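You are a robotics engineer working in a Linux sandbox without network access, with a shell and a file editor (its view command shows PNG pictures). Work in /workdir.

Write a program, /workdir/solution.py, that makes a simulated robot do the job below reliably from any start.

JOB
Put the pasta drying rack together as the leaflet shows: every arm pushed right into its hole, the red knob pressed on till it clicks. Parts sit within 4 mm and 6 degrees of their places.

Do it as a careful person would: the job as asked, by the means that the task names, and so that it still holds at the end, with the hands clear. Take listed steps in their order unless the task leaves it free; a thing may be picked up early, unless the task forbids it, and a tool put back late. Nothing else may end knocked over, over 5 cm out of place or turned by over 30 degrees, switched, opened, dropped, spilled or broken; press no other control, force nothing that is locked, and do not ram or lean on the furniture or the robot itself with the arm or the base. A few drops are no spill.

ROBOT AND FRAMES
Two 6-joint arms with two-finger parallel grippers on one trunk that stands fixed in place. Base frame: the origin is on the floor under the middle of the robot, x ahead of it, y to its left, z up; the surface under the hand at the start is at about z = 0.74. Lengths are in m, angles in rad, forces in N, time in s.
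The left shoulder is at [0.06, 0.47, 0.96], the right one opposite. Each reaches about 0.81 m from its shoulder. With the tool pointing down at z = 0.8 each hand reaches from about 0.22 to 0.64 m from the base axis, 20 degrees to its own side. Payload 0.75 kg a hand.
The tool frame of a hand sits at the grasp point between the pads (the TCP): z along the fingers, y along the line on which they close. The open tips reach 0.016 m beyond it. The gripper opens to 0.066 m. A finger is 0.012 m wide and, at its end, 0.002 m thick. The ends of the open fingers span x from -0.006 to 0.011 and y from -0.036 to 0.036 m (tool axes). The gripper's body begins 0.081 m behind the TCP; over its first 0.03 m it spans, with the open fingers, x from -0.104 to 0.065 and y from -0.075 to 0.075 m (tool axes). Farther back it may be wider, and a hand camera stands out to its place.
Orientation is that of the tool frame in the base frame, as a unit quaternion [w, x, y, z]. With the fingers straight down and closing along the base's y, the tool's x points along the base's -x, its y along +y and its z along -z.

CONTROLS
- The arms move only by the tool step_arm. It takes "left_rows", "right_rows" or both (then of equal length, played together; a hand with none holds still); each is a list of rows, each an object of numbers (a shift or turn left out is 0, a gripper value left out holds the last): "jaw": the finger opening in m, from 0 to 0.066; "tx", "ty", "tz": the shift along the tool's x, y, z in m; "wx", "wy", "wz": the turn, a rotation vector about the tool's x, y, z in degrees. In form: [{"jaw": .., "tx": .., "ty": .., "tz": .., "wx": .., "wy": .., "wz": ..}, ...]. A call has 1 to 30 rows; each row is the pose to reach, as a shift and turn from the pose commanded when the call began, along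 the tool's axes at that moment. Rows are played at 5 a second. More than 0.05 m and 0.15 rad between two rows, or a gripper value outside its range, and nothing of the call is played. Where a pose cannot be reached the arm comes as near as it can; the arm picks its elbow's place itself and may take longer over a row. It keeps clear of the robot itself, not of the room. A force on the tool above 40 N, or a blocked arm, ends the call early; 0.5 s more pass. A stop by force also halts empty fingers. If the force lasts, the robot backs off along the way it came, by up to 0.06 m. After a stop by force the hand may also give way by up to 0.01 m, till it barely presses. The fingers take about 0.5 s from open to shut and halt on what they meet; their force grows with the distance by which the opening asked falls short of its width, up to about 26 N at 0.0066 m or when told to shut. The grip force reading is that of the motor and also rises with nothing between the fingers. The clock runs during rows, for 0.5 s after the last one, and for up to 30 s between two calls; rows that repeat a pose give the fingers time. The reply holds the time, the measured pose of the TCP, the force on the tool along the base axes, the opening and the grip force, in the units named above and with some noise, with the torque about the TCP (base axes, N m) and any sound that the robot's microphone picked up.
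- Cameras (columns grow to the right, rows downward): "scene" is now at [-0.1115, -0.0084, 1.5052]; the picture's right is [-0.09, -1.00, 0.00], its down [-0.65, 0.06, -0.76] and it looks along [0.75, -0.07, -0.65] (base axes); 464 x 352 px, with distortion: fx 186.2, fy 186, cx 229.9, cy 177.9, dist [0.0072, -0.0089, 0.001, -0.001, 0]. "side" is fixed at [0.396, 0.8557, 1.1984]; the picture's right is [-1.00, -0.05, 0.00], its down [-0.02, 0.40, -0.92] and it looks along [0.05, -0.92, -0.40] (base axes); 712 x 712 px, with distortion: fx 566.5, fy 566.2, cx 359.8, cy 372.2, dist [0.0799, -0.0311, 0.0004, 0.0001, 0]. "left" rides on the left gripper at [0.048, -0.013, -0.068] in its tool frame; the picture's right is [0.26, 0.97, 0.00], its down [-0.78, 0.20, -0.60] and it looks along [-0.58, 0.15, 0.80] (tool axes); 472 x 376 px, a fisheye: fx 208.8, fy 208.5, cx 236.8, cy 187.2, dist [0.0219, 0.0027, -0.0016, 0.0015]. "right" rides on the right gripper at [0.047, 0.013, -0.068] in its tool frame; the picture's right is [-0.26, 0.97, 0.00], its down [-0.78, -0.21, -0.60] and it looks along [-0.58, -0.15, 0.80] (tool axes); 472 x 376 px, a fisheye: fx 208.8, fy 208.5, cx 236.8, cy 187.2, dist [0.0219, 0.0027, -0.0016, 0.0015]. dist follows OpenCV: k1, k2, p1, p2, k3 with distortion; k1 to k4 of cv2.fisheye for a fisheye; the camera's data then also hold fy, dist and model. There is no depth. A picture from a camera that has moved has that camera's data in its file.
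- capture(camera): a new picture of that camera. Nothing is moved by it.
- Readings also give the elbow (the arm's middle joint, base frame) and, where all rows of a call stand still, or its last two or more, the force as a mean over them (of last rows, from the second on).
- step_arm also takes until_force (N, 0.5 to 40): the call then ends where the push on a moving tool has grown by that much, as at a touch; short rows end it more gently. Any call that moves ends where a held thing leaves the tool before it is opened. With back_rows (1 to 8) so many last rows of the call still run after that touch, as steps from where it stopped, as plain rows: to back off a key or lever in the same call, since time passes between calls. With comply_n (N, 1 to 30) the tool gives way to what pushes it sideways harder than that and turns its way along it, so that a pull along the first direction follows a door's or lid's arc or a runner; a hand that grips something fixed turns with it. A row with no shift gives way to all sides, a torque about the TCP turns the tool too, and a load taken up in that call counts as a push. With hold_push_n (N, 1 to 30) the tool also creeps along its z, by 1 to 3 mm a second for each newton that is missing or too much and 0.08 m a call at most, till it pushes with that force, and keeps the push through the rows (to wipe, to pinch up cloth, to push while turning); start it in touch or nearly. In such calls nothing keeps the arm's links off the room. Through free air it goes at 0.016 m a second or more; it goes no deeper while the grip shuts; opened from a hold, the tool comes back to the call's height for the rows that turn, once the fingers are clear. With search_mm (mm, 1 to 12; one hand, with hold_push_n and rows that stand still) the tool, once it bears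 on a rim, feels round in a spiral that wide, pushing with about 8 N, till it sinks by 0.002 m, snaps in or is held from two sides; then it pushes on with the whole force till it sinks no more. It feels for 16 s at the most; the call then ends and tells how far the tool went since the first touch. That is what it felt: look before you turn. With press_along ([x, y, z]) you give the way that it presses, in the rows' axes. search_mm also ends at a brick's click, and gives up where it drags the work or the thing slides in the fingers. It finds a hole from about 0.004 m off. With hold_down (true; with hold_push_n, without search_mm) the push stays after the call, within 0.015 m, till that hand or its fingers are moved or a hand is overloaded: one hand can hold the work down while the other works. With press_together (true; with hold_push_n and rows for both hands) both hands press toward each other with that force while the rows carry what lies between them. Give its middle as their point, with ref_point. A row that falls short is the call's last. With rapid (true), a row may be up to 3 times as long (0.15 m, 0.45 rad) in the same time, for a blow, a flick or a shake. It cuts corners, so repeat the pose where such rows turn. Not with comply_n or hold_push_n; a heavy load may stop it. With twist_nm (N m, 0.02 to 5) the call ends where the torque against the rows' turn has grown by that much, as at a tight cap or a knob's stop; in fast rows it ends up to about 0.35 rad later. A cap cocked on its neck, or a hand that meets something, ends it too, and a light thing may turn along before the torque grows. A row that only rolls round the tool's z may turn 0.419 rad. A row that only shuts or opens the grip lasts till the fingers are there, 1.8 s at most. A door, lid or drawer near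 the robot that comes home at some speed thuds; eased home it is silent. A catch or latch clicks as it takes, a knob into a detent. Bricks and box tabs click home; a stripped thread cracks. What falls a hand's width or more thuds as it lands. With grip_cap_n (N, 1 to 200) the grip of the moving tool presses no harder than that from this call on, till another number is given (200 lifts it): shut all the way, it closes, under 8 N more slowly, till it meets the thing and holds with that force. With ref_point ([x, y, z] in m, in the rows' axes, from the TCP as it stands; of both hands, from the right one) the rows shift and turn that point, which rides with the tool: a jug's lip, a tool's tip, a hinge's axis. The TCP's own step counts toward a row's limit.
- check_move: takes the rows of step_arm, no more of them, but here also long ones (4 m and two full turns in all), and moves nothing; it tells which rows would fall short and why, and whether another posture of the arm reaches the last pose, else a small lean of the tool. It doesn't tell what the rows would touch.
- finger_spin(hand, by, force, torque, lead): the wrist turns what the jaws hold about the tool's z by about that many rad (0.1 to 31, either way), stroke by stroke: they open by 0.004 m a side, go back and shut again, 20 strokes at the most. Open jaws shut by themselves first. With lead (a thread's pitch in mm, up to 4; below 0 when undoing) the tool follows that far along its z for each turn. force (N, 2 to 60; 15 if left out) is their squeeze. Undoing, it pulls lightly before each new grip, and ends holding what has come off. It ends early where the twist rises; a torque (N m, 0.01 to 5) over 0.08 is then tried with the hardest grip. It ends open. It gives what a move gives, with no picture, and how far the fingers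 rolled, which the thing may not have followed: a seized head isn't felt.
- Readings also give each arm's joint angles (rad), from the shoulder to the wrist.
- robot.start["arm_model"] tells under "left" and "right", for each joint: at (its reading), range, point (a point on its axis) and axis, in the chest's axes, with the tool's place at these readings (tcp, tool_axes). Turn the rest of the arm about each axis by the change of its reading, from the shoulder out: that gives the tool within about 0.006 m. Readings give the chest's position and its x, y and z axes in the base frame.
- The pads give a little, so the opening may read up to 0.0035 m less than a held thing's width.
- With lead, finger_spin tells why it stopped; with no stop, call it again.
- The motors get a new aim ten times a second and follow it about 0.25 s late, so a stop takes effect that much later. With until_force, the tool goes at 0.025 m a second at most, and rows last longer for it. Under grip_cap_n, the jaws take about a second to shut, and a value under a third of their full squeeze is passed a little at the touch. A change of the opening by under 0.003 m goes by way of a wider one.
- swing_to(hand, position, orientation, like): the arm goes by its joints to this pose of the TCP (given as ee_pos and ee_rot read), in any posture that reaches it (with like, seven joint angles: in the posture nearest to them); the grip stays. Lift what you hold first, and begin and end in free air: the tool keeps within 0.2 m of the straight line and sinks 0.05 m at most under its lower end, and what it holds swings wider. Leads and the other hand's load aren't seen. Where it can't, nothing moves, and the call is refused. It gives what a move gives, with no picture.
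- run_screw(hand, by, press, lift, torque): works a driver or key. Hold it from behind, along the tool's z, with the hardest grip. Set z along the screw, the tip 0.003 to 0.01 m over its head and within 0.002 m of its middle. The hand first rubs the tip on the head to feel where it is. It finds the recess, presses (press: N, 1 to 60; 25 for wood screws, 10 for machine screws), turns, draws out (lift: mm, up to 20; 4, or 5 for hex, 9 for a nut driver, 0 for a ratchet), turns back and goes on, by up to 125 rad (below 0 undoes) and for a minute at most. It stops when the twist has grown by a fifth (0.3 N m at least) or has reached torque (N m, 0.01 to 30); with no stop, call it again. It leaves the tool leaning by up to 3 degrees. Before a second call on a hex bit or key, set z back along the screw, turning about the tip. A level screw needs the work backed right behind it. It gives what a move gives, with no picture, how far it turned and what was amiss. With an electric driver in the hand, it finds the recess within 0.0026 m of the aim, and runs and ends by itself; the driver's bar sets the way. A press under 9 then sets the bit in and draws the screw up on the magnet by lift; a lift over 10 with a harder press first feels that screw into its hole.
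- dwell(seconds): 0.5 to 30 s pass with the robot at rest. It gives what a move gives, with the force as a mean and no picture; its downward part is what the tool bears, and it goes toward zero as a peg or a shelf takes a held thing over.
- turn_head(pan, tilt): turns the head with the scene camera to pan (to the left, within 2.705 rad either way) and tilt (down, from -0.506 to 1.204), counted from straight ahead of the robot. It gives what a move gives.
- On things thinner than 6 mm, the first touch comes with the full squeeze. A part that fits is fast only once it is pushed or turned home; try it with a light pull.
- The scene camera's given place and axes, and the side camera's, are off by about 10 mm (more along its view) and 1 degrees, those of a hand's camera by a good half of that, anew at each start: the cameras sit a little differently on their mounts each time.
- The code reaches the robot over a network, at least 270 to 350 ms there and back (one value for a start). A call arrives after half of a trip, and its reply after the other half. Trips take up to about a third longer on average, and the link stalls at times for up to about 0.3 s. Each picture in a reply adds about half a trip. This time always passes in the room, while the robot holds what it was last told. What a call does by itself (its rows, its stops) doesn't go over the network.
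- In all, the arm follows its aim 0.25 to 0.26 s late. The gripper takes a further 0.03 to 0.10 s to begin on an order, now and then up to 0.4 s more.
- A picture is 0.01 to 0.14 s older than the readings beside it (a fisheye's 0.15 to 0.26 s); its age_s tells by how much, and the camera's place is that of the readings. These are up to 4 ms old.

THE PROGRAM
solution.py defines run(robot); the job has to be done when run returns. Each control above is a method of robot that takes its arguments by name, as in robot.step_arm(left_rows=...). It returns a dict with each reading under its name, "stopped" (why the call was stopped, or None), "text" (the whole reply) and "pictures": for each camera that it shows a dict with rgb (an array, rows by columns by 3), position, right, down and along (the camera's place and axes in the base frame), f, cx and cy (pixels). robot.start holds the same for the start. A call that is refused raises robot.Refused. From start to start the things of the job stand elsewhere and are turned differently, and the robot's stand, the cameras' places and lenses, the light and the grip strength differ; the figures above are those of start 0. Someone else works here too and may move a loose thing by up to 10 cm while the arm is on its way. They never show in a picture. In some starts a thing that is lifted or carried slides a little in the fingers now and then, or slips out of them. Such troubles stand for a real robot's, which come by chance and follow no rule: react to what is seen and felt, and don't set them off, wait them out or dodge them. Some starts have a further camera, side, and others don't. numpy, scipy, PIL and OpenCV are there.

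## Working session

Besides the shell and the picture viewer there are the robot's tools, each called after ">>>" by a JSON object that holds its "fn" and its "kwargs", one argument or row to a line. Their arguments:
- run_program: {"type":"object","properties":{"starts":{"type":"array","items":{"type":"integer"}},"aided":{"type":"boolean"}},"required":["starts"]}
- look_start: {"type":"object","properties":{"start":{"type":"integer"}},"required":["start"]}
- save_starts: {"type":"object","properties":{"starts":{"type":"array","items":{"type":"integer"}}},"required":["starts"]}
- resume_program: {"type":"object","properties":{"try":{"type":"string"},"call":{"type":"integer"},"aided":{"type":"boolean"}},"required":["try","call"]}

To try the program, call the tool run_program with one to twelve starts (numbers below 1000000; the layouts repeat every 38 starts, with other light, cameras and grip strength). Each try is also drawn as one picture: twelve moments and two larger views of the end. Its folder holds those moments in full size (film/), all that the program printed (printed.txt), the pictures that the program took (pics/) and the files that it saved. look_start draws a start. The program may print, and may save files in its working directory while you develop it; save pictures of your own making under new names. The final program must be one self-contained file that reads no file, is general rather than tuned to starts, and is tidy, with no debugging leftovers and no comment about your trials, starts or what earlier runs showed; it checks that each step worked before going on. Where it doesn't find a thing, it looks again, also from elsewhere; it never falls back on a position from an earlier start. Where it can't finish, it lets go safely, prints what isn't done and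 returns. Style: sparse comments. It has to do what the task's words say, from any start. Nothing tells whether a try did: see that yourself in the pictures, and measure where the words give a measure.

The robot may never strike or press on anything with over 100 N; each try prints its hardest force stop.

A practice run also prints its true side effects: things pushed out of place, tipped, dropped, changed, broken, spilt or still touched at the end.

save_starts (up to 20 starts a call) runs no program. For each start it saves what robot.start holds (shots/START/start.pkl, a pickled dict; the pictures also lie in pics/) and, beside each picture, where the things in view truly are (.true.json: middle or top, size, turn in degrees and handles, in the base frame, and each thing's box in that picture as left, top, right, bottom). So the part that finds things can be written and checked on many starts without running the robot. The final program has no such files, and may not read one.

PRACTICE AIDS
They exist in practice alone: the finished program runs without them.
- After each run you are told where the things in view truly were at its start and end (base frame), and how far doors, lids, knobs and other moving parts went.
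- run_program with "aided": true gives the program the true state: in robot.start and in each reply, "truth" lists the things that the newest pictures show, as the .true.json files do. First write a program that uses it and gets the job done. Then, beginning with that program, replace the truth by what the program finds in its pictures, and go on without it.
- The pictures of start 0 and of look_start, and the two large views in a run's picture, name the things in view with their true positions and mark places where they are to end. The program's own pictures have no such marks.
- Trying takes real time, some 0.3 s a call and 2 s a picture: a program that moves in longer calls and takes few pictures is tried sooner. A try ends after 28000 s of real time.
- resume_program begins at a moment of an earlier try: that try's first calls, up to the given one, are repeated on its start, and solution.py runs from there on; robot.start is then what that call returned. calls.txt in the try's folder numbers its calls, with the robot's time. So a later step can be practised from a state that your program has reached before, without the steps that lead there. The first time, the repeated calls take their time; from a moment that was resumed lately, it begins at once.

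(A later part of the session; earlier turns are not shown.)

>>> {"fn": "run_program", "kwargs": {
  "starts": [1113,1114,1115,1116,1117,1118,1119,1120,1121,1122,1123,1124],
  "aided": true
}}

```text
start 1113: the program ran to its end; ended at 1241 s after 771 calls; force stops 0; side effects: none; picture: runs/076_start1113/film.png
truly, at the start (base frame, m): rack foot middle [0.468, 0.079, 0.753], turned -148.0 degrees; rack post middle [0.631, 0.348, 0.874], turned -92.0 degrees; drying arm middle [0.355, 0.325, 0.77], turned -94.0 degrees; drying arm middle [0.335, -0.287, 0.77], turned -68.0 degrees; drying arm middle [0.402, 0.321, 0.77], turned -94.0 degrees; drying arm middle [0.38, -0.269, 0.77], turned -68.0 degrees; drying arm middle [0.45, 0.318, 0.77], turned -94.0 degrees; drying arm middle [0.424, -0.251, 0.77], turned -68.0 degrees; drying arm middle [0.498, 0.314, 0.77], turned -94.0 degrees; drying arm middle [0.468, -0.232, 0.77], turned -68.0 degrees; top knob middle [0.571, -0.167, 0.773], turned 67.0 degrees; drying board middle [0.48, 0.315, 0.756], turned -94.0 degrees; drying board middle [0.45, -0.24, 0.754], turned -68.0 degrees
truly, at the end (base frame, m): rack foot middle [0.46, -0.003, 0.753], turned -122.0 degrees; rack post middle [0.46, -0.003, 0.867], turned -122.0 degrees; drying arm middle [0.524, 0.011, 0.865], turned 13.0 degrees; drying arm middle [0.424, -0.059, 0.848], turned -122.0 degrees; drying arm middle [0.395, -0.016, 0.931], turned -168.0 degrees; drying arm middle [0.515, -0.039, 0.947], turned 147.0 degrees; drying arm middle [0.472, -0.068, 0.898], turned -79.0 degrees; drying arm middle [0.494, 0.054, 0.914], turned 59.0 degrees; drying arm middle [0.447, 0.062, 0.964], turned 101.0 degrees;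 drying arm middle [0.404, 0.033, 0.881], turned 148.0 degrees; top knob middle [0.46, -0.003, 1.0], turned 34.0 degrees; drying board middle [0.479, 0.316, 0.756], turned -94.0 degrees
The rack is put together.

start 1114: the program ran to its end; ended at 1231 s after 736 calls; force stops 0; side effects: none; picture: runs/076_start1114/film.png
truly, at the start (base frame, m): rack foot middle [0.521, -0.049, 0.753], turned -148.0 degrees; rack post middle [0.321, 0.152, 0.862], turned -175.0 degrees; drying arm middle [0.299, 0.28, 0.77], turned -90.0 degrees; drying arm middle [0.301, -0.32, 0.77], turned -90.0 degrees; drying arm middle [0.347, 0.28, 0.77], turned -90.0 degrees; drying arm middle [0.349, -0.32, 0.77], turned -90.0 degrees; drying arm middle [0.395, 0.28, 0.77], turned -90.0 degrees; drying arm middle [0.397, -0.32, 0.77], turned -90.0 degrees; drying arm middle [0.443, 0.28, 0.77], turned -90.0 degrees; drying arm middle [0.445, -0.32, 0.77], turned -90.0 degrees; top knob middle [0.51, -0.308, 0.773], turned -61.0 degrees; drying board middle [0.425, 0.28, 0.756], turned -90.0 degrees; drying board middle [0.425, -0.32, 0.754], turned -90.0 degrees
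truly, at the end (base frame, m): rack foot middle [0.455, 0.002, 0.753], turned 107.0 degrees; rack post middle [0.455, 0.002, 0.867], turned 17.0 degrees; drying arm middle [0.519, 0.02, 0.848], turned 16.0 degrees; drying arm middle [0.484, 0.061, 0.898], turned -116.0 degrees; drying arm middle [0.437, 0.066, 0.947], turned 105.0 degrees; drying arm middle [0.514, -0.028, 0.931], turned 153.0 degrees; drying arm middle [0.391, -0.016, 0.914], turned -165.0 degrees; drying arm middle [0.396, 0.032, 0.865], turned -27.0 degrees; drying arm middle [0.474, -0.062, 0.881], turned -74.0 degrees; drying arm middle [0.425, -0.057, 0.964], turned 63.0 degrees; top knob middle [0.455, 0.002, 1.0], turned -122.0 degrees; drying board middle [0.425, -0.32, 0.754], turned -90.0 degrees; drying board middle [0.424, 0.28, 0.756], turned -90.0 degrees
The rack is put together.

start 1115: the program ran to its end; ended at 1175 s after 720 calls; force stops 0; side effects: none; picture: runs/076_start1115/film.png
truly, at the start (base frame, m): rack foot middle [0.393, -0.024, 0.753], turned -31.0 degrees; rack post middle [0.665, 0.286, 0.862], turned 45.0 degrees; drying arm middle [0.325, 0.347, 0.77], turned -99.0 degrees; drying arm middle [0.333, -0.249, 0.77], turned -93.0 degrees; drying arm middle [0.372, 0.339, 0.77], turned -99.0 degrees; drying arm middle [0.381, -0.252, 0.77], turned -93.0 degrees; drying arm middle [0.42, 0.331, 0.77], turned -99.0 degrees; drying arm middle [0.429, -0.255, 0.77], turned -93.0 degrees; drying arm middle [0.467, 0.323, 0.77], turned -99.0 degrees; drying arm middle [0.477, -0.257, 0.77], turned -93.0 degrees; top knob middle [0.579, -0.31, 0.773], turned 151.0 degrees; drying board middle [0.449, 0.326, 0.756], turned -99.0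 degrees; drying board middle [0.457, -0.256, 0.754], turned -93.0 degrees
truly, at the end (base frame, m): rack foot middle [0.466, -0.003, 0.753], turned -74.0 degrees; rack post middle [0.466, -0.003, 0.867], turned 16.0 degrees; drying arm middle [0.53, 0.014, 0.848], turned 15.0 degrees; drying arm middle [0.408, 0.029, 0.865], turned -28.0 degrees; drying arm middle [0.484, -0.067, 0.881], turned -75.0 degrees; drying arm middle [0.497, 0.056, 0.898], turned 63.0 degrees; drying arm middle [0.449, 0.061, 0.947], turned 105.0 degrees; drying arm middle [0.525, -0.034, 0.931], turned 152.0 degrees; drying arm middle [0.402, -0.019, 0.914], turned -166.0 degrees; drying arm middle [0.434, -0.06, 0.964], turned -119.0 degrees; top knob middle [0.466, -0.003, 1.0], turned -118.0 degrees; drying board middle [0.447, 0.327, 0.756], turned -99.0 degrees; drying board middle [0.459, -0.256, 0.754], turned -93.0 degrees
The rack is put together.

start 1116: the program ran to its end; ended at 1170 s after 727 calls; force stops 0; side effects: none; picture: runs/076_start1116/film.png
truly, at the start (base frame, m): rack foot middle [0.485, 0.095, 0.753], turned -169.0 degrees; rack post middle [0.626, 0.096, 0.862], turned -144.0 degrees; drying arm middle [0.364, 0.319, 0.77], turned -89.0 degrees; drying arm middle [0.369, -0.206, 0.77], turned -114.0 degrees; drying arm middle [0.412, 0.321, 0.77], turned -89.0 degrees; drying arm middle [0.413, -0.226, 0.77], turned -114.0 degrees; drying arm middle [0.46, 0.322, 0.77], turned -89.0 degrees; drying arm middle [0.456, -0.245, 0.77], turned -114.0 degrees; drying arm middle [0.508, 0.323, 0.77], turned -89.0 degrees; drying arm middle [0.5, -0.265, 0.77], turned -114.0 degrees; top knob middle [0.576, -0.239, 0.773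], turned -103.0 degrees; drying board middle [0.482, -0.257, 0.754], turned -114.0 degrees; drying board middle [0.49, 0.323, 0.756], turned -89.0 degrees
truly, at the end (base frame, m): rack foot middle [0.469, 0.007, 0.753], turned -118.0 degrees; rack post middle [0.469, 0.007, 0.867], turned -118.0 degrees; drying arm middle [0.532, 0.026, 0.865], turned 16.0 degrees; drying arm middle [0.499, 0.067, 0.914], turned -117.0 degrees; drying arm middle [0.448, 0.071, 0.964], turned 108.0 degrees; drying arm middle [0.528, -0.022, 0.947], turned -26.0 degrees; drying arm middle [0.405, -0.012, 0.93], turned -163.0 degrees; drying arm middle [0.41, 0.039, 0.881], turned 152.0 degrees; drying arm middle [0.488, -0.056, 0.898], turned 107.0 degrees; drying arm middle [0.438, -0.051, 0.848], turned -118.0 degrees; top knob middle [0.469, 0.007, 1.0], turned -130.0 degrees; drying board middle [0.49, 0.323, 0.756], turned -89.0 degrees
The rack is put together.

start 1117: the program ran to its end; ended at 1121 s after 706 calls; force stops 0; side effects: none; picture: runs/076_start1117/film.png
truly, at the start (base frame, m): rack foot middle [0.479, 0.022, 0.753], turned 157.0 degrees; rack post middle [0.612, 0.259, 0.862], turned 71.0 degrees; drying arm middle [0.282, 0.263, 0.77], turned -89.0 degrees; drying arm middle [0.283, -0.27, 0.77], turned -103.0 degrees; drying arm middle [0.33, 0.264, 0.77], turned -89.0 degrees; drying arm middle [0.33, -0.28, 0.77], turned -103.0 degrees; drying arm middle [0.378, 0.265, 0.77], turned -89.0 degrees; drying arm middle [0.377, -0.291, 0.77], turned -103.0 degrees; drying arm middle [0.426, 0.266, 0.77], turned -89.0 degrees; drying arm middle [0.424, -0.302, 0.77], turned -103.0 degrees; top knob middle [0.521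, -0.386, 0.773], turned 158.0 degrees; drying board middle [0.408, 0.265, 0.756], turned -89.0 degrees; drying board middle [0.404, -0.297, 0.754], turned -103.0 degrees
truly, at the end (base frame, m): rack foot middle [0.454, -0.006, 0.753], turned 107.0 degrees; rack post middle [0.454, -0.006, 0.867], turned 17.0 degrees; drying arm middle [0.472, -0.07, 0.881], turned -75.0 degrees; drying arm middle [0.395, 0.024, 0.865], turned -27.0 degrees; drying arm middle [0.437, 0.057, 0.947], turned 105.0 degrees; drying arm middle [0.487, 0.051, 0.898], turned -119.0 degrees; drying arm middle [0.518, 0.012, 0.848], turned 16.0 degrees; drying arm middle [0.514, -0.037, 0.93], turned 153.0 degrees; drying arm middle [0.39, -0.024, 0.914], turned -164.0 degrees; drying arm middle [0.423, -0.065, 0.964], turned -118.0 degrees; top knob middle [0.454, -0.006, 1.0], turned 99.0 degrees; drying board middle [0.407, -0.297, 0.754], turned -103.0 degrees; drying board middle [0.407, 0.265, 0.756], turned -89.0 degrees
The rack is put together.

start 1118: the program ran to its end; ended at 1222 s after 734 calls; force stops 0; side effects: none; picture: runs/076_start1118/film.png
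truly, at the start (base frame, m): rack foot middle [0.571, 0.068, 0.753], turned -16.0 degrees; rack post middle [0.365, 0.076, 0.862], turned -66.0 degrees; drying arm middle [0.352, 0.333, 0.77], turned -97.0 degrees; drying arm middle [0.337, -0.251, 0.77], turned -92.0 degrees; drying arm middle [0.4, 0.327, 0.77], turned -97.0 degrees; drying arm middle [0.385, -0.252, 0.77], turned -92.0 degrees; drying arm middle [0.447, 0.321, 0.77], turned -97.0 degrees; drying arm middle [0.433, -0.254, 0.77], turned -92.0 degrees; drying arm middle [0.495, 0.314, 0.77], turned -97.0 degrees; drying arm middle [0.481, -0.255, 0.77], turned -92.0 degrees; top knob middle [0.657, -0.296, 0.761], turned 121.0 degrees; drying board middle [0.477, 0.317, 0.756], turned -97.0 degrees; drying board middle [0.461, -0.254, 0.754], turned -92.0 degrees
truly, at the end (base frame, m): rack foot middle [0.46, -0.002, 0.753], turned -32.0 degrees; rack post middle [0.46, -0.002, 0.867], turned -122.0 degrees; drying arm middle [0.524, 0.013, 0.865], turned 13.0 degrees; drying arm middle [0.425, -0.059, 0.848], turned 59.0 degrees; drying arm middle [0.473, -0.067, 0.898], turned -78.0 degrees; drying arm middle [0.402, 0.031, 0.881], turned -30.0 degrees; drying arm middle [0.394, -0.017, 0.93], turned -167.0 degrees; drying arm middle [0.493, 0.055, 0.914], turned -121.0 degrees; drying arm middle [0.445, 0.062, 0.964], turned 103.0 degrees; drying arm middle [0.516, -0.036, 0.947], turned -31.0 degrees; top knob middle [0.46, -0.002, 1.0], turned 120.0 degrees; drying board middle [0.476, 0.317, 0.756], turned -97.0 degrees; drying board middle [0.462, -0.254, 0.754], turned -92.0 degrees
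The rack is put together.

start 1119: the program ran to its end; ended at 1153 s after 749 calls; force stops 0; side effects: none; picture: runs/076_start1119/film.png
truly, at the start (base frame, m): rack foot middle [0.488, 0.038, 0.753], turned 69.0 degrees; rack post middle [0.328, 0.193, 0.862], turned -165.0 degrees; drying arm middle [0.28, 0.337, 0.77], turned -82.0 degrees; drying arm middle [0.301, -0.208, 0.77], turned -92.0 degrees; drying arm middle [0.327, 0.343, 0.77], turned -82.0 degrees; drying arm middle [0.349, -0.209, 0.77], turned -92.0 degrees; drying arm middle [0.375, 0.35, 0.77], turned -82.0 degrees; drying arm middle [0.397, -0.211, 0.77], turned -92.0 degrees; drying arm middle [0.422, 0.357, 0.77], turned -82.0 degrees; drying arm middle [0.445, -0.212, 0.77], turned -92.0 degrees; top knob middle [0.53, -0.225, 0.773], turned -118.0 degrees; drying board middle [0.425, -0.212, 0.754], turned -92.0 degrees; drying board middle [0.404, 0.355, 0.756], turned -82.0 degrees
truly, at the end (base frame, m): rack foot middle [0.465, -0.002, 0.753], turned 63.0 degrees; rack post middle [0.465, -0.002, 0.867], turned -116.0 degrees; drying arm middle [0.486, -0.065, 0.898], turned -72.0 degrees; drying arm middle [0.437, -0.062, 0.848], turned 65.0 degrees; drying arm middle [0.403, -0.024, 0.931], turned -160.0 degrees; drying arm middle [0.405, 0.027, 0.881], turned -25.0 degrees; drying arm middle [0.529, 0.018, 0.865], turned 17.0 degrees; drying arm middle [0.524, -0.031, 0.947], turned 154.0 degrees; drying arm middle [0.444, 0.061, 0.964], turned 108.0 degrees; drying arm middle [0.495, 0.058, 0.914], turned 63.0 degrees; top knob middle [0.465, -0.002, 1.0], turned -176.0 degrees; drying board middle [0.404, 0.355, 0.756], turned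 -82.0 degrees; drying board middle [0.426, -0.212, 0.754], turned -92.0 degrees
The rack is put together.

start 1120: the program ran to its end; ended at 1206 s after 750 calls; force stops 0; side effects: none; picture: runs/076_start1120/film.png
truly, at the start (base frame, m): rack foot middle [0.407, 0.098, 0.753], turned -53.0 degrees; rack post middle [0.301, 0.302, 0.862], turned 31.0 degrees; drying arm middle [0.349, 0.43, 0.77], turned -90.0 degrees; drying arm middle [0.357, -0.185, 0.77], turned -81.0 degrees; drying arm middle [0.397, 0.43, 0.77], turned -90.0 degrees; drying arm middle [0.404, -0.178, 0.77], turned -81.0 degrees; drying arm middle [0.445, 0.43, 0.77], turned -90.0 degrees; drying arm middle [0.452, -0.17, 0.77], turned -81.0 degrees; drying arm middle [0.493, 0.43, 0.77], turned -90.0 degrees; drying arm middle [0.499, -0.163, 0.77], turned -81.0 degrees; top knob middle [0.614, -0.176, 0.773], turned -35.0 degrees; drying board middle [0.475, 0.43, 0.756], turned -90.0 degrees; drying board middle [0.479, -0.166, 0.754], turned -81.0 degrees
truly, at the end (base frame, m): rack foot middle [0.451, 0.057, 0.753], turned -165.0 degrees; rack post middle [0.451, 0.057, 0.867], turned 15.0 degrees; drying arm middle [0.387, 0.04, 0.914], turned -165.0 degrees; drying arm middle [0.507, 0.022, 0.931], turned 148.0 degrees; drying arm middle [0.436, 0.122, 0.947], turned 103.0 degrees; drying arm middle [0.417, 0.0, 0.964], turned -120.0 degrees; drying arm middle [0.467, -0.007, 0.881], turned -76.0 degrees; drying arm middle [0.483, 0.115, 0.898], turned 61.0 degrees; drying arm middle [0.515, 0.073, 0.848], turned 13.0 degrees; drying arm middle [0.393, 0.09, 0.865], turned 151.0 degrees; top knob middle [0.451, 0.057, 1.0], turned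 -20.0 degrees; drying board middle [0.473, 0.43, 0.756], turned -90.0 degrees
The rack is put together.

start 1121: the program ran to its end; ended at 1118 s after 723 calls; force stops 0; side effects: none; picture: runs/076_start1121/film.png
truly, at the start (base frame, m): rack foot middle [0.369, 0.049, 0.753], turned -135.0 degrees; rack post middle [0.612, 0.345, 0.862], turned -55.0 degrees; drying arm middle [0.292, 0.307, 0.77], turned -90.0 degrees; drying arm middle [0.299, -0.244, 0.77], turned -92.0 degrees; drying arm middle [0.34, 0.307, 0.77], turned -90.0 degrees; drying arm middle [0.347, -0.246, 0.77], turned -92.0 degrees; drying arm middle [0.388, 0.307, 0.77], turned -90.0 degrees; drying arm middle [0.395, -0.247, 0.77], turned -92.0 degrees; drying arm middle [0.436, 0.306, 0.77], turned -90.0 degrees; drying arm middle [0.443, -0.249, 0.77], turned -92.0 degrees; top knob middle [0.6, -0.281, 0.761], turned 13.0 degrees; drying board middle [0.419, 0.307, 0.756], turned -90.0 degrees; drying board middle [0.423, -0.249, 0.754], turned -92.0 degrees
truly, at the end (base frame, m): rack foot middle [0.475, -0.01, 0.753], turned -121.0 degrees; rack post middle [0.475, -0.011, 0.867], turned -121.0 degrees; drying arm middle [0.492, -0.074, 0.898], turned -75.0 degrees; drying arm middle [0.443, -0.068, 0.848], turned 61.0 degrees; drying arm middle [0.41, -0.025, 0.931], turned -167.0 degrees; drying arm middle [0.418, 0.022, 0.881], turned -29.0 degrees; drying arm middle [0.458, 0.053, 0.964], turned 105.0 degrees; drying arm middle [0.533, -0.044, 0.947], turned 150.0 degrees; drying arm middle [0.54, 0.005, 0.865], turned 14.0 degrees; drying arm middle [0.509, 0.047, 0.914], turned -120.0 degrees; top knob middle [0.475, -0.011,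 1.0], turned -2.0 degrees; drying board middle [0.418, 0.307, 0.756], turned -90.0 degrees; drying board middle [0.423, -0.249, 0.754], turned -92.0 degrees
The rack is put together.

start 1122: the program ran to its end; ended at 1220 s after 738 calls; force stops 0; side effects: none; picture: runs/076_start1122/film.png
truly, at the start (base frame, m): rack foot middle [0.411, -0.084, 0.753], turned -13.0 degrees; rack post middle [0.529, 0.305, 0.874], turned -81.0 degrees; drying arm middle [0.349, 0.185, 0.77], turned -76.0 degrees; drying arm middle [0.358, -0.339, 0.77], turned -97.0 degrees; drying arm middle [0.396, 0.196, 0.77], turned -76.0 degrees; drying arm middle [0.405, -0.345, 0.77], turned -97.0 degrees; drying arm middle [0.442, 0.208, 0.77], turned -76.0 degrees; drying arm middle [0.453, -0.351, 0.77], turned -97.0 degrees; drying arm middle [0.489, 0.22, 0.77], turned -76.0 degrees; drying arm middle [0.5, -0.357, 0.77], turned -97.0 degrees; top knob middle [0.631, -0.31, 0.773], turned -115.0 degrees; drying board middle [0.471, 0.215, 0.756], turned -76.0 degrees; drying board middle [0.481, -0.354, 0.754], turned -97.0 degrees
truly, at the end (base frame, m): rack foot middle [0.465, -0.025, 0.753], turned -30.0 degrees; rack post middle [0.465, -0.024, 0.867], turned -120.0 degrees; drying arm middle [0.401, -0.041, 0.931], turned 14.0 degrees; drying arm middle [0.434, -0.083, 0.848], turned 62.0 degrees; drying arm middle [0.448, 0.04, 0.964], turned 105.0 degrees; drying arm middle [0.407, 0.008, 0.881], turned -29.0 degrees; drying arm middle [0.483, -0.088, 0.898], turned 106.0 degrees; drying arm middle [0.5, 0.033, 0.914], turned -121.0 degrees; drying arm middle [0.529, -0.006, 0.865], turned -164.0 degrees; drying arm middle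 [0.523, -0.058, 0.947], turned 150.0 degrees; top knob middle [0.465, -0.024, 1.0], turned -129.0 degrees; drying board middle [0.481, -0.354, 0.754], turned -97.0 degrees
The rack is put together.

start 1123: the program ran to its end; ended at 1320 s after 865 calls; force stops 0; side effects: none; picture: runs/076_start1123/film.png
truly, at the start (base frame, m): rack foot middle [0.489, 0.042, 0.753], turned 132.0 degrees; rack post middle [0.778, 0.252, 0.862], turned 8.0 degrees; drying arm middle [0.44, 0.308, 0.77], turned -85.0 degrees; drying arm middle [0.451, -0.27, 0.77], turned -90.0 degrees; drying arm middle [0.488, 0.312, 0.77], turned -85.0 degrees; drying arm middle [0.499, -0.27, 0.77], turned -90.0 degrees; drying arm middle [0.536, 0.317, 0.77], turned -85.0 degrees; drying arm middle [0.547, -0.27, 0.77], turned -90.0 degrees; drying arm middle [0.584, 0.321, 0.77], turned -85.0 degrees; drying arm middle [0.595, -0.27, 0.77], turned -90.0 degrees; top knob middle [0.739, -0.27, 0.761], turned -88.0 degrees; drying board middle [0.566, 0.319, 0.756], turned -85.0 degrees
truly, at the end (base frame, m): rack foot middle [0.452, 0.005, 0.753], turned 60.0 degrees; rack post middle [0.452, 0.005, 0.867], turned -120.0 degrees; drying arm middle [0.516, 0.022, 0.865], turned 15.0 degrees; drying arm middle [0.485, 0.063, 0.914], turned -119.0 degrees; drying arm middle [0.388, -0.012, 0.931], turned 15.0 degrees; drying arm middle [0.394, 0.036, 0.881], turned 152.0 degrees; drying arm middle [0.469, -0.059, 0.898], turned 104.0 degrees; drying arm middle [0.421, -0.054, 0.848], turned -118.0 degrees; drying arm middle [0.436, 0.069, 0.964], turned -75.0 degrees; drying arm middle [0.51, -0.027, 0.947], turned -29.0 degrees; top knob middle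 [0.452, 0.005, 1.0], turned -58.0 degrees
The rack is put together.

start 1124: the program ran to its end; ended at 1360 s after 810 calls; force stops 0; side effects: none; picture: runs/076_start1124/film.png
truly, at the start (base frame, m): rack foot middle [0.502, -0.023, 0.753], turned -55.0 degrees; rack post middle [0.492, 0.182, 0.862], turned 127.0 degrees; drying arm middle [0.33, 0.321, 0.77], turned -87.0 degrees; drying arm middle [0.351, -0.27, 0.77], turned -90.0 degrees; drying arm middle [0.378, 0.324, 0.77], turned -87.0 degrees; drying arm middle [0.399, -0.27, 0.77], turned -90.0 degrees; drying arm middle [0.426, 0.326, 0.77], turned -87.0 degrees; drying arm middle [0.447, -0.27, 0.77], turned -90.0 degrees; drying arm middle [0.474, 0.328, 0.77], turned -87.0 degrees; drying arm middle [0.495, -0.27, 0.77], turned -90.0 degrees; top knob middle [0.617, -0.266, 0.773], turned 28.0 degrees; drying board middle [0.456, 0.327, 0.756], turned -87.0 degrees; drying board middle [0.475, -0.27, 0.754], turned -90.0 degrees
truly, at the end (base frame, m): rack foot middle [0.469, -0.004, 0.753], turned -163.0 degrees; rack post middle [0.469, -0.004, 0.867], turned 17.0 degrees; drying arm middle [0.533, 0.015, 0.848], turned 17.0 degrees; drying arm middle [0.41, 0.025, 0.865], turned -26.0 degrees; drying arm middle [0.488, -0.068, 0.881], turned -74.0 degrees; drying arm middle [0.5, 0.055, 0.898], turned -117.0 degrees; drying arm middle [0.406, -0.025, 0.914], turned -162.0 degrees; drying arm middle [0.439, -0.063, 0.964], turned -118.0 degrees; drying arm middle [0.451, 0.06, 0.948], turned 106.0 degrees; drying arm middle [0.529, -0.034, 0.931], turned -26.0 degrees; top knob middle [0.469, -0.004, 1.0], turned 14.0 degrees; drying board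 middle [0.456, 0.327, 0.756], turned -87.0 degrees; drying board middle [0.478, -0.27, 0.754], turned -90.0 degrees
The rack is put together.
```

```bash
cd /workdir; grep -E "TROUBLE|PUT BACK|STRAYS|REFUSED|MOVED (top|rack post)|wider" runs/076_*/dev.txt | cut -c10-250; grep -h "gauge" runs/076_*/dev.txt | awk '{print $3,$4}' | sort -k2 -n | head -8
```

```text
start1113/dev.txt:  84 MOVED rack post [0.462 0.009 0.9  ] [0.46  0.009 0.879] 0
start1113/dev.txt: 355    wider held arm 0.55 0.88 6.6 16.3 [ 15.3  -0.4   4.2   0.1 -28.4  -0. ] [-0.6  0.4  9.4  1.7 -1.8  0. ]
start1113/dev.txt: 355 TROUBLE Stuck('the arm sits badly in the fingers') [('set_dowel', 1921), ('insert_dowel', 1869)]
start1113/dev.txt: 365 PUT BACK
start1114/dev.txt: 367    wider held arm 0.57 0.74 7.8 12.7 [-2.1 -0.5 -0.9 -0.2  1.2  0. ] [-1.4  0.5 -0.2  0.6  1.2  0. ]
start1115/dev.txt:  90 MOVED rack post [ 0.461 -0.001  0.902] [ 0.46  -0.003  0.876] 1
start1116/dev.txt:  96 MOVED rack post [0.459 0.011 0.899] [0.457 0.013 0.879] 1
start1117/dev.txt: 252 MOVED rack post [0.468 0.005 0.867] [ 0.451 -0.006  0.867] 0
start1117/dev.txt: 560    wider held arm 0.67 0.92 7.9 19.3 [ 10.1  -0.4  -0.1  -0.4 -22.4  -0. ] [ 0.6  0.8  7.   2.4 -5.1  0. ]
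start1120/dev.txt:  82 MOVED rack post [0.446 0.056 0.898] [0.448 0.055 0.878] 1
start1120/dev.txt: 189 TROUBLE Trouble("arm 1 wouldn't go right in") [('set_dowel', 1922), ('seat_dowel', 1911)]
start1121/dev.txt:  87 MOVED rack post [0.469 0.014 0.899] [0.467 0.011 0.878] 0
start1123/dev.txt: 293    wider held arm 0.55 0.87 6.2 14.9 [-2.4  0.1 -1.1  0.1 17.3 -0. ] [ 0.2 -0.6  2.1  0.2 -0.3 -0. ]
start1123/dev.txt: 296    wider held arm 0.49 0.88 3.6 15.4 [-2.3  0.1 -0.8 -0.3 17.1  0. ] [ 0.3 -0.6  5.3  0.6  0.2 -0. ]
start1123/dev.txt: 299    wider held arm 0.56 0.86 6.9 15.6 [ 0.3  0.5  1.5 -1.  18.3 -0.1] [ 0.2 -0.2  2.8  0.2 -0.  -0. ]
start1123/dev.txt: 313    wider held arm 0.55 0.86 6.2 14.8 [-3.3 -0.4 -1.6 -1.3 19.  -0. ] [ 0.4 -0.5  3.9  0.3  0.2 -0. ]
start1123/dev.txt: 316    wider held arm 0.56 0.86 6.8 15.7 [-3.3 -0.3 -3.  -1.4 18.2 -0.1] [-0.3  0.1 -0.5  0.6  0.5  0. ]
start1123/dev.txt: 319    wider held arm 0.50 0.87 3.7 15.1 [-3.8 -0.5 -2.9 -1.4 16.6 -0. ] [ 0.4 -0.8  4.2  0.5  0.  -0. ]
start1123/dev.txt: 322    wider held arm 0.56 0.86 5.4 15.4 [-2.5 -0.2 -0.1 -2.1 16.7 -0. ] [ 0.5 -0.8  6.2  0.2 -0.4 -0. ]
start1123/dev.txt: 334    wider held arm 0.50 0.84 4.4 15.0 [ 0.1  0.6  0.8 -2.4 16.8 -0.1] [ 0.3 -0.5  4.4  0.4 -0.2 -0. ]
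start1123/dev.txt: 337    wider held arm 0.56 0.89 5.5 16.3 [-3.3 -0.6 -2.9 -2.3 15.6  0. ] [ 0.4 -0.7  4.2  0.5 -0.  -0. ]
start1123/dev.txt: 340    wider held arm 0.58 0.85 7.3 15.0 [-3.9 -0.7 -4.4 -1.4 12.2 -0. ] [ 0.3 -0.5  2.4  0.4  0.1 -0. ]
start1124/dev.txt: 207 TROUBLE Trouble("arm 1 wouldn't go right in") [('set_dowel', 1922), ('seat_dowel', 1911)]
6 23.6
3 23.8
2 25.6
1 25.7
0 26.2
3 26.2
0 26.6
1 26.6
```

```bash
cd /workdir && cat src/b_vis.py src/c_shapes.py
```

```text
# ---------------------------------------------------------------- pictures and edge fitting
# A shape maps the eye's place in a thing's frame to its visible edge points.
# Each point is a row: place, tangent, and the way to the brighter side (zero if not known).

def line(a, b, n, bright=(0, 0, 0)):
    a, b = np.asarray(a, float), np.asarray(b, float)
    P = a + np.outer((np.arange(n) + 0.5) / n, b - a)
    return np.c_[P, np.tile(np.r_[unit(b - a), bright], (n, 1))]


def arc(r, z, middle, half, n, bright=0):
    t = middle + half * ((2 * np.arange(n) + 1) / n - 1)
    out = np.c_[np.cos(t), np.sin(t), 0 * t]
    return np.c_[r * out + z * Z, np.cross(Z, out), bright * out]


def flanks(eye, r, z0, z1, n, bright=0):
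    half = np.arccos(min(r / norm(eye[:2]), 1))
    outs = [rot(Z * (heading(eye) + s * half)) @ X for s in (1, -1)]
    return np.vstack([line(r * o + z0 * Z, r * o + z1 * Z, n, bright * o) for o in outs])


def moved(T, E):
    return np.c_[apply(T, E[:, :3]), E[:, 3:6] @ T[:3, :3].T, E[:, 6:] @ T[:3, :3].T]


def spread(shift, angle, pivot=(0, 0, 0)):
    """Covariance of a pose, in its own axes, that may shift and may turn about pivot."""
    A = np.eye(6)
    A[:3, 3:] = np.cross(np.asarray(pivot, float), np.eye(3)).T
    return A @ np.diag(np.r_[np.ones(3) * shift, np.ones(3) * angle] ** 2) @ A.T


@dataclass
class Fit:
    pose: np.ndarray
    info: np.ndarray
    share: float
    surprise: float
    score: float


def best_fit(fits):
    return max(fits, key=lambda fit: fit.score)


class View:
    def __init__(self, picture, pose=None):
        self.rgb = picture["rgb"].astype(np.float32)
        u, _, v = np.linalg.svd(np.c_[picture["right"], picture["down"], picture["along"]])
        self.pose = frame(picture["position"], u @ v) if pose is None else pose
        self.fisheye = picture["model"] == "fisheye"
        self.dist = [float(k) for k in picture["dist"]]
        self.focal = np.float32([picture["f"], picture["fy"]])
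        self.centre = np.float32([picture["cx"], picture["cy"]])
        rows, cols = np.indices(self.rgb.shape[:2])
        self.free = np.ones(rows.shape, np.float32)
        if self.fisheye:
            self.free[np.hypot(cols - self.centre[0], rows - self.centre[1]) > 228] = 0
        self.level = np.percentile(self.rgb[self.free > 0].mean(1), 75) / 170
        self.maps = {}

    def lens(self, P):
        x, y, z, k = P[..., 0], P[..., 1], P[..., 2], self.dist
        if self.fisheye:
            r = np.sqrt(x * x + y * y) + 1e-9
            t = np.arctan2(r, z)
            s = np.minimum(t * t, 2.5)
            g = t * (1 + s * (k[0] + s * (k[1] + s * (k[2] + s * k[3])))) / r
            u, v = x * g, y * g
        else:
            x, y = x / np.maximum(z, 1e-3), y / np.maximum(z, 1e-3)
            s = np.minimum(x * x + y * y, 2.5)
            g = 1 + s * (k[0] + s * (k[1] + s * k[4]))
            u = x * g + 2 * k[2] * x * y + k[3] * (s + 2 * x * x)
            v = y * g + 2 * k[3] * x * y + k[2] * (s + 2 * y * y)
        return np.stack([u, v], -1) * self.focal + self.centre

    def project(self, P):
        return self.lens(apply(inv(self.pose), P))

    def eye(self, T):
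        return apply(inv(T), self.pose[:3, 3])

    def sample(self, uv, image=None):
        image = self.rgb if image is None else image
        flat = uv.reshape(-1, 2).astype(np.float32)
        grid = np.resize(flat, (len(flat) // 1024 + 1, 1024, 2))
        out = cv2.remap(image, grid, None, cv2.INTER_LINEAR).reshape((-1,) + image.shape[2:])
        return out[:len(flat)].reshape(uv.shape[:-1] + image.shape[2:])

    def without(self, bodies):
        """The picture less what the convex bodies, each given by points, cover of it."""
        rest = copy.copy(self)
        rest.free, rest.maps = self.free.copy(), {}
        for P in bodies:
            hull = cv2.convexHull(np.clip(self.project(P), -2000, 2000).astype(np.int32))
            cv2.fillConvexPoly(rest.free, hull, 0)
            cv2.polylines(rest.free, [hull], True, 0, 5 if self.fisheye else 2)
        return rest

    def doubt(self, T, shift=0.0, yaw=0.0):
        """How far from T a thing may show: the hand's own error, and its being shifted or turned on the table."""
        A = adjoint(inv(frame(R=T[:3, :3])))
        return spread(0.005, 0.04, self.eye(T)) + A @ spread([shift, shift, 0.2 * shift], [0, 0, yaw]) @ A.T

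    def upright(self, T, height):
        """T without the hand's tilt, for a thing known to stand upright at this height."""
        eye, R = self.pose[:3, 3], between(T[:3, 2], Z)
        return frame(np.r_[(eye + R @ (T[:3, 3] - eye))[:2], height], R @ T[:3, :3])

    def linearise(self, T, E):
        """Pixels of the edge points, their normals and polarity, and how they move with T."""
        M = inv(self.pose) @ T
        P = apply(M, E[:, :3])
        uv = self.lens(P)
        G = np.stack([self.lens(P + 1e-5 * M[:3, i]) - uv for i in range(3)], -1) / 1e-5
        normal = unit(np.einsum("nij,nj->ni", G, E[:, 3:6]))[:, ::-1] * [-1, 1]
        g = np.einsum("ni,nij->nj", normal, G)
        return uv, normal, np.sign((g * E[:, 6:]).sum(1)), np.c_[g, np.cross(E[:, :3], g)]

    def probe(self, uv, normal, polarity, reach):
        """Offset and weight of the likeliest edge along each normal."""
        s = np.arange(-reach - 1, reach + 1.01, 0.5)
        at = uv[:, None] + s[:, None] * normal[:, None]
        along = (normal[:, ::-1] * [-1, 1])[:, None]
        profile = sum(self.sample(at + k * along) for k in (-1.2, 0, 1.2)) / 3
        step = (profile[:, 2:] - profile[:, :-2]) / self.level
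        free = self.sample(at, self.free) > 0.99
        g = norm(step, axis=2) * (step.sum(2) * polarity[:, None] >= 0)
        peak = (g[:, 1:-1] >= g[:, 2:]) & (g[:, 1:-1] > g[:, :-2]) & free[:, :-4] & free[:, 4:]
        rank = peak * np.sqrt(g[:, 1:-1]) * np.exp(-(s[2:-2] / reach) ** 2)
        n, i = np.arange(len(uv)), rank.argmax(1)
        a, b, c = g[n, i], g[n, i + 1], g[n, i + 2]
        weight = (rank.max(1) > 0) * np.clip((b - 2.5) / 8, 0, 1)
        offset = s[i + 2] + 0.25 * (a - c) / np.minimum(a - 2 * b + c, -1e-6)
        return np.where(weight > 0, offset, 0), weight, free[:, len(s) // 2 - 2:len(s) // 2 + 3].all(1)

    def refine(self, shape, T, cov, reaches=(5, 3, 2, 2), prior=None):
        prior, stiff = T if prior is None else prior, inv(cov) * 0.5
        for reach in reaches:
            uv, normal, polarity, J = self.linearise(T, shape(self.eye(T)))
            offset, weight, seen = self.probe(uv, normal, polarity, reach)
            pull, dx = stiff @ gap(T, prior), np.zeros(6)
            for width in reach * np.array([0.8, 0.5, 0.35, 0.3]):
                w = weight / (1 + ((J @ dx - offset) / width) ** 2) ** 2
                info = J.T @ (J * w[:, None]) + stiff
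                dx = np.linalg.solve(info, J.T @ (w * offset) + pull)
            T = T @ twist(dx)
        hits = (np.sqrt(weight) * np.exp(-((J @ dx - offset) / 0.8) ** 2))[seen].sum()
        surprise = gap(prior, T) @ stiff @ gap(prior, T)
        return Fit(T, info, hits / max(seen.sum(), 0.3 * len(seen)), surprise, hits - 0.3 * seen.sum() - surprise)

    def edge_maps(self, slack):
        """Edge strength within slack pixels, for 16 directions with a polarity and 16 without."""
        if slack not in self.maps:
            soft = cv2.GaussianBlur(self.rgb, (0, 0), 0.8) / (8 * self.level)
            gx, gy = cv2.Sobel(soft, -1, 1, 0), cv2.Sobel(soft, -1, 0, 1)
            steps = [gx * float(np.cos(a)) + gy * float(np.sin(a)) for a in np.arange(8) * np.pi / 8]
            sizes = [np.sqrt(cv2.transform(s * s, np.ones((1, 3)))) for s in steps]
            free = cv2.erode(self.free, np.ones((3, 3)))
            plain = [np.maximum(sizes[k] - sizes[k - 4], 0) * free for k in range(8)]
            plain = [m / (m + 6) for m in plain]
            signed = [plain[k % 8] * ((cv2.transform(steps[k % 8], np.ones((1, 3))) > 0) == (k < 8)) for k in range(16)]
            disc = cv2.getStructuringElement(cv2.MORPH_ELLIPSE, (2 * slack + 1,) * 2)
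            maps = [cv2.GaussianBlur(cv2.dilate(m, disc), (0, 0), 0.5 + 0.5 * slack) for m in signed + plain]
            maps = [(m - 0.5 * cv2.blur(m, (41, 41)) - 0.1) * free for m in maps]
            self.maps[slack] = np.pad(np.stack(maps + maps[16:]), ((0, 0), (1, 1), (1, 1)))
        return self.maps[slack]

    def rate(self, T, E, x, slack):
        """How well the edges E match at each of the poses T @ twist(x)."""
        M, maps = inv(self.pose) @ T, self.edge_maps(slack)
        R = np.float32(M[:3, :3] @ rot(x[:, 3:])).transpose(0, 2, 1)
        t = np.float32(apply(M, x[:, :3]))[:, None]
        uv = self.lens(np.float32(E[:, :3]) @ R + t)
        d = self.lens(np.float32(E[:, :3] + 1e-3 * E[:, 3:6]) @ R + t) - uv
        polarity = self.linearise(T, E)[2]
        way = np.rint(np.arctan2(d[..., 0], -d[..., 1]) * (8 / np.pi)).astype(np.int32)
        way = (way + 8 * (polarity < 0)) % 16 + 16 * (polarity == 0)
        col, row = (np.clip(uv[..., i] + 1.5, 0, maps.shape[2 - i] - 1).astype(np.int32) for i in (0, 1))
        return maps[way, row, col].mean(1)

    def search(self, shape, T, cov, count=12000):
        """The best fit of the shape anywhere within cov of T."""
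        rng, root = np.random.default_rng(0), np.linalg.cholesky(cov)
        E = shape(self.eye(T))
        shown = self.sample(self.project(apply(T, E[:, :3])), np.ones_like(self.free)) > 0
        E = E[shown] if shown.sum() > 15 else E
        E = E[::len(E) // 60 + 1]
        J = self.linearise(T, E)[3] @ root
        metric = J.T @ J / len(J)
        x = rng.standard_normal((count, 6)) * 1.3
        for slack, keep in ((5, 150), (5, 100), (3, 60), (3, 40), (2, 20), (1, 8)):
            x = x[np.argsort(0.003 * (x * x).sum(1) - self.rate(T, E, x @ root.T, slack))]
            best = []
            while len(x) and len(best) < keep:
                best.append(x[0])
                x = x[(((x - x[0]) @ metric) * (x - x[0])).sum(1) > (slack + 1) ** 2]
            jitter = np.linalg.cholesky(inv(metric * 3 / slack ** 2 + np.eye(6) * 2))
            x = np.repeat(best, 3000 // len(best), 0)
            x = np.vstack([best, x + rng.standard_normal(x.shape) @ jitter.T])
        return best_fit(self.refine(shape, T @ twist(root @ b), cov, (4, 3, 2, 2), T) for b in best)

    def whirl(self, shape, T, bias=0):
        """The best fit of a post that stands about at T but may face any way; bias favours the way T faces."""
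        cov = spread(0.003, [0.02, 0.02, 0.15], Z * 0.2)
        fits = [self.refine(shape, T @ turn(Z * a), cov) for a in np.arange(30) * 12 * DEG]
        return max(fits, key=lambda fit: fit.score + bias * (fit is fits[0])).pose, cov

    def tumble(self, shape, T):
        """The best fit of a knob that is about at T but may stand or lie any way; the way T has it is favoured."""
        cov = spread(0.003, 0.04)
        kept, standing = (self.refine(shape, pose, cov) for pose in (T, frame(T[:3, 3])))
        lying = best_fit(self.refine(shape, frame(T[:3, 3], R), spread(0.003, [0.15, 0.15, 0.01])) for R in KNOB_RESTS)
        too_low = standing.pose[2, 3] < TABLE - PEG_END - 0.004
        fits = [(fit.share + bias - 0.25 * (too_low and fit.pose[2, 2] > 0.9), fit)
                for fit, bias in ((kept, 0.1), (standing, 0.05), (lying, 0))]
        return max(fits, key=lambda option: option[0])[1].pose, cov

    def follow(self, shape, T, cov):
        """As search, but quick where the thing shows close to T."""
        fit = self.refine(shape, T, cov, (6, 4, 3, 2, 2))
        return fit if fit.share > 0.7 else best_fit([fit, self.search(shape, T, cov, 4000)])


# ---------------------------------------------------------------- the parts
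# Frames: foot at the socket's mouth, post at the tenon's end, knob at the middle of its ball (all z up);
# a dowel (one of the rack's arms) at its middle with z along it; a board at the middle of its top.

TABLE, BOARD_HEIGHT = 0.74, 0.012
FOOT_HALF, FOOT_HEIGHT, SOCKET_HALF = 0.08, 0.026, 0.0126
BOARD_TOP, FOOT_TOP = TABLE + BOARD_HEIGHT, TABLE + FOOT_HEIGHT
POST_R, POST_LENGTH, TENON_HALF, TENON_LENGTH = 0.02, 0.245, 0.011, 0.02
HOLE_DEPTH = 0.029
DOWEL_R, DOWEL_HALF = 0.006, 0.075
PEG_R, PEG_LENGTH, PEG_END = 0.0049, 0.0118, -0.027
KNOB_PROFILE = np.c_[[0, 12.9, 13.6, 17.5, 17.4, 15.3, 4.2, 0], [-15.2, -15.2, -12, -4.1, 4.7, 8.7, 16, 16]] / 1000
KNOB_RESTS = [aim(way * DEG, (tilt - 90) * DEG) for tilt in (70, 105, 145) for way in range(0, 360, 20)]
KNOB_RESTS += [aim(0, np.pi / 2)]
RESTS = [frame([-0.126 + 0.048 * k, 0, 0.018], aim(np.pi / 2, 0)) for k in range(4)]
PAD = np.array([0.0037, 0, 0.002])
QUARTERS = [turn(Z * k * np.pi / 2) for k in range(4)]
SPIRAL = {i: frame(Z * 0.01662 * i, rot(Z * 135 * DEG * i)) for i in range(-3, 8)}
HOLES = [SPIRAL[i] @ frame([POST_R, 0, 0.1049], aim(np.pi, 0)) for i in range(8)]
DROOP = frame(X * 0.0004) @ turn(-Y * 0.03)
BORE = arc(0.006, 0.003, 0, np.pi, 16, 1)


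def countersink():
    out, depth = BORE[:, 6:], np.zeros(len(BORE))
    for _ in range(8):
        P = out * (0.0084 - 0.8 * depth)[:, None] + np.outer(depth, Z)
        depth = POST_R - np.sqrt(POST_R ** 2 - P[:, 1] ** 2)
    return np.c_[P, unit(np.roll(P, -1, 0) - np.roll(P, 1, 0)), out * (out[:, :1] < 0)]


RIM = countersink()


def fingers_shape(width):
    E = []
    for side in ([1, 1, 1], [1, -1, 1]):
        tip = np.array([PAD[0], width / 2, 0.016])
        for a, b, bright in (([-4.2, 0, 0], [4.2, 0, 0], Z), ([-5.5, 0, -1.5], [-10.6, 0, -30], -X),
                             ([5.6, 0, -1.5], [12.5, 8.5, -30], X)):
            E.append(line((tip + np.array(a) / 1000) * side, (tip + np.array(b) / 1000) * side, 12, bright))
    return lambda eye: np.vstack(E)


def finger_hulls(tool, width):
    P = np.array([[-5.3, 0, 16], [5.3, 0, 16], [-5.3, 2, 16], [5.3, 2, 16], [-20, 2.5, -65], [22, 14, -37],
                  [24, 28, -40], [-24, 28, -40], [20, 10, -70], [20, 28, -70]]) / 1000 + [PAD[0], width / 2, 0]
    P = np.array([a + (b - a) * t for a in P for b in P for t in (0, 0.25, 0.5)])
    rail = [[0.015, y, z] for y in (-0.015, 0.015) for z in (-0.073, -0.1)]
    return [apply(tool, points) for points in (P, P * [1, -1, 1], rail)]


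def outline(half_x, half_y, r):
    E = []
    for k, Q in enumerate(QUARTERS):
        a, b = (half_y, half_x) if k % 2 else (half_x, half_y)
        E += [moved(Q, line([a, r - b, 0], [a, b - r, 0], 10, X)),
              moved(Q @ frame([a - r, b - r, 0]), arc(r, 0, np.pi / 4, np.pi / 4, 4, 1))]
    return np.vstack(E)


def slab(eye, E, height):
    facing = (unit(eye - E[:, :3]) * E[:, 6:]).sum(1)
    low, crease = E[facing > 0.1], E[facing > 0.3]
    low[:, 2] -= height
    crease[:, 6:] *= -1
    return np.vstack([E[facing < -0.05], low, crease])


FOOT_OUTLINE = outline(FOOT_HALF, FOOT_HALF, 0.0203)
SOCKET = np.vstack([moved(Q, line([SOCKET_HALF, -0.01, 0], [SOCKET_HALF, 0.01, 0], 6, X)) for Q in QUARTERS])


def foot_shape(eye):
    E = slab(eye, FOOT_OUTLINE, FOOT_HEIGHT - 0.002)
    return np.vstack([E, SOCKET[unit(eye - SOCKET[:, :3])[:, 2] * 0.4 < np.abs((unit(eye) * SOCKET[:, 6:]).sum(1))]])


def plain_post_shape(eye):
    near, above = heading(eye), (eye[2] - POST_LENGTH) / norm(eye[:2])
    E = [flanks(eye, POST_R, TENON_LENGTH + 0.004, POST_LENGTH - 0.003, 30), arc(POST_R, TENON_LENGTH, near, 1.2, 12)]
    if above < 0.6:
        E.append(arc(POST_R, POST_LENGTH - 0.0005, near, 1.2, 12))
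        E[-1][:, 8] = above > 0.06
    if above > 0.06:
        E.append(arc(POST_R - 0.0005, POST_LENGTH, near + np.pi, 1.2, 12))
    if above > 0.3:
        E.append(arc(0.005, POST_LENGTH, 0, np.pi, 8, 1))
    return np.vstack(E)


def post_shape(eye, first_open=0, tenon=True):
    E = [plain_post_shape(eye)]
    for H in HOLES[first_open:]:
        e = unit(apply(inv(H), eye))
        if e[2] < -0.35:
            bore = -e[2] - BORE[:, 6:] @ e > 0.15
            rim = (~bore | (np.abs(BORE[:, 6]) > 0.7)) & (RIM[:, 1] / POST_R * e[1] - e[2] > 0.15)
            E.append(moved(H, np.vstack([BORE[bore], RIM[rim]])))
    for Q in QUARTERS if tenon else ():
        e, h = Q[:3, :3].T @ eye, TENON_HALF
        seen = TENON_LENGTH - 0.002 - max(e[2] - TENON_LENGTH, 0) * 0.009 / (norm(e[:2]) - POST_R)
        if e[0] > 0.03 and seen > 0:
            E.append(moved(Q, line([h, -0.009, 0], [h, 0.009, 0], 6)))
        if (e[0] > h) != (e[1] > h) and seen > 0:
            E.append(moved(Q, line([h, h, 0.002], [h, h, 0.002 + seen], 5)))
    return np.vstack(E)


def dowel_shape(eye, bright=0, span=(-DOWEL_HALF, DOWEL_HALF)):
    E = [flanks(eye, DOWEL_R, span[0] + 0.003, span[1] - 0.003, min(int(norm(eye[:2]) / 0.002) + 1, 18), bright)]
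    for end in np.sign([z for z in span if abs(z) == DOWEL_HALF]):
        facing = eye[2] * end > DOWEL_HALF
        half, n = (np.pi, 20) if eye[2] * end > DOWEL_HALF + 0.3 * norm(eye[:2]) and not bright else (0.9, 9)
        rim = arc(DOWEL_R - 0.0006, end * (DOWEL_HALF - 0.0003), heading(eye) + np.pi * facing, half, n)
        rim[:, 8] = end * bright
        E.append(rim)
    return np.vstack(E)


def held_dowel_shape(eye):
    return np.vstack([dowel_shape(eye, span=span) for span in ((0.032, DOWEL_HALF), (-DOWEL_HALF, -0.025))])


def rack_shape(eye, count):
    """The post in its foot, with the roots of the arms that are in."""
    E = [post_shape(eye, count, False)]
    for H in (H @ DROOP for H in HOLES[:count]):
        root = moved(H, flanks(apply(inv(H), eye), DOWEL_R, -0.04, -0.004, 6))
        ray = unit(eye[:2] - root[:, :2])
        ahead = -(root[:, :2] * ray).sum(1)
        E.append(root[(ahead < 0) | (norm(root[:, :2] + ray * ahead[:, None], axis=1) > POST_R + 0.001)])
    return np.vstack(E)


def lathe(eye, profile):
    """Outline of a turned body whose profile is given as rows of radius and height."""
    (r, z), (dr, dz) = profile[:-1].T, np.diff(profile, axis=0).T
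    edge = np.arccos(np.clip((dz * r + dr * (eye[2] - z)) / (dz * norm(eye[:2]) + 1e-12), -1, 1))
    E = []
    for (k, t), s in itertools.product(enumerate(edge), (1, -1)):
        if 0 < t < np.pi:
            E.append(moved(turn(Z * (heading(eye) + s * t)), line(*np.insert(profile[k:k + 2], 1, 0, 1), 4)))
        if k and abs(t - edge[k - 1]) > 0.25:
            E.append(arc(*profile[k], heading(eye) + s * (t + edge[k - 1]) / 2, abs(t - edge[k - 1]) / 2, 4))
    return np.vstack(E)


def knob_shape(eye, peg=True):
    E = [lathe(eye, KNOB_PROFILE)]
    seen = PEG_LENGTH - max(eye[2] - PEG_END - PEG_LENGTH, 0) * 0.008 / max(norm(eye[:2]) - 0.013, 1e-3)
    if peg and seen > 0.003:
        side = heading(eye) + (np.pi if eye[2] < PEG_END else 0)
        E += [flanks(eye, PEG_R, PEG_END + 0.001, PEG_END + seen - 0.001, 5), arc(PEG_R - 0.0003, PEG_END, side, 1, 5)]
    return np.vstack(E)
```

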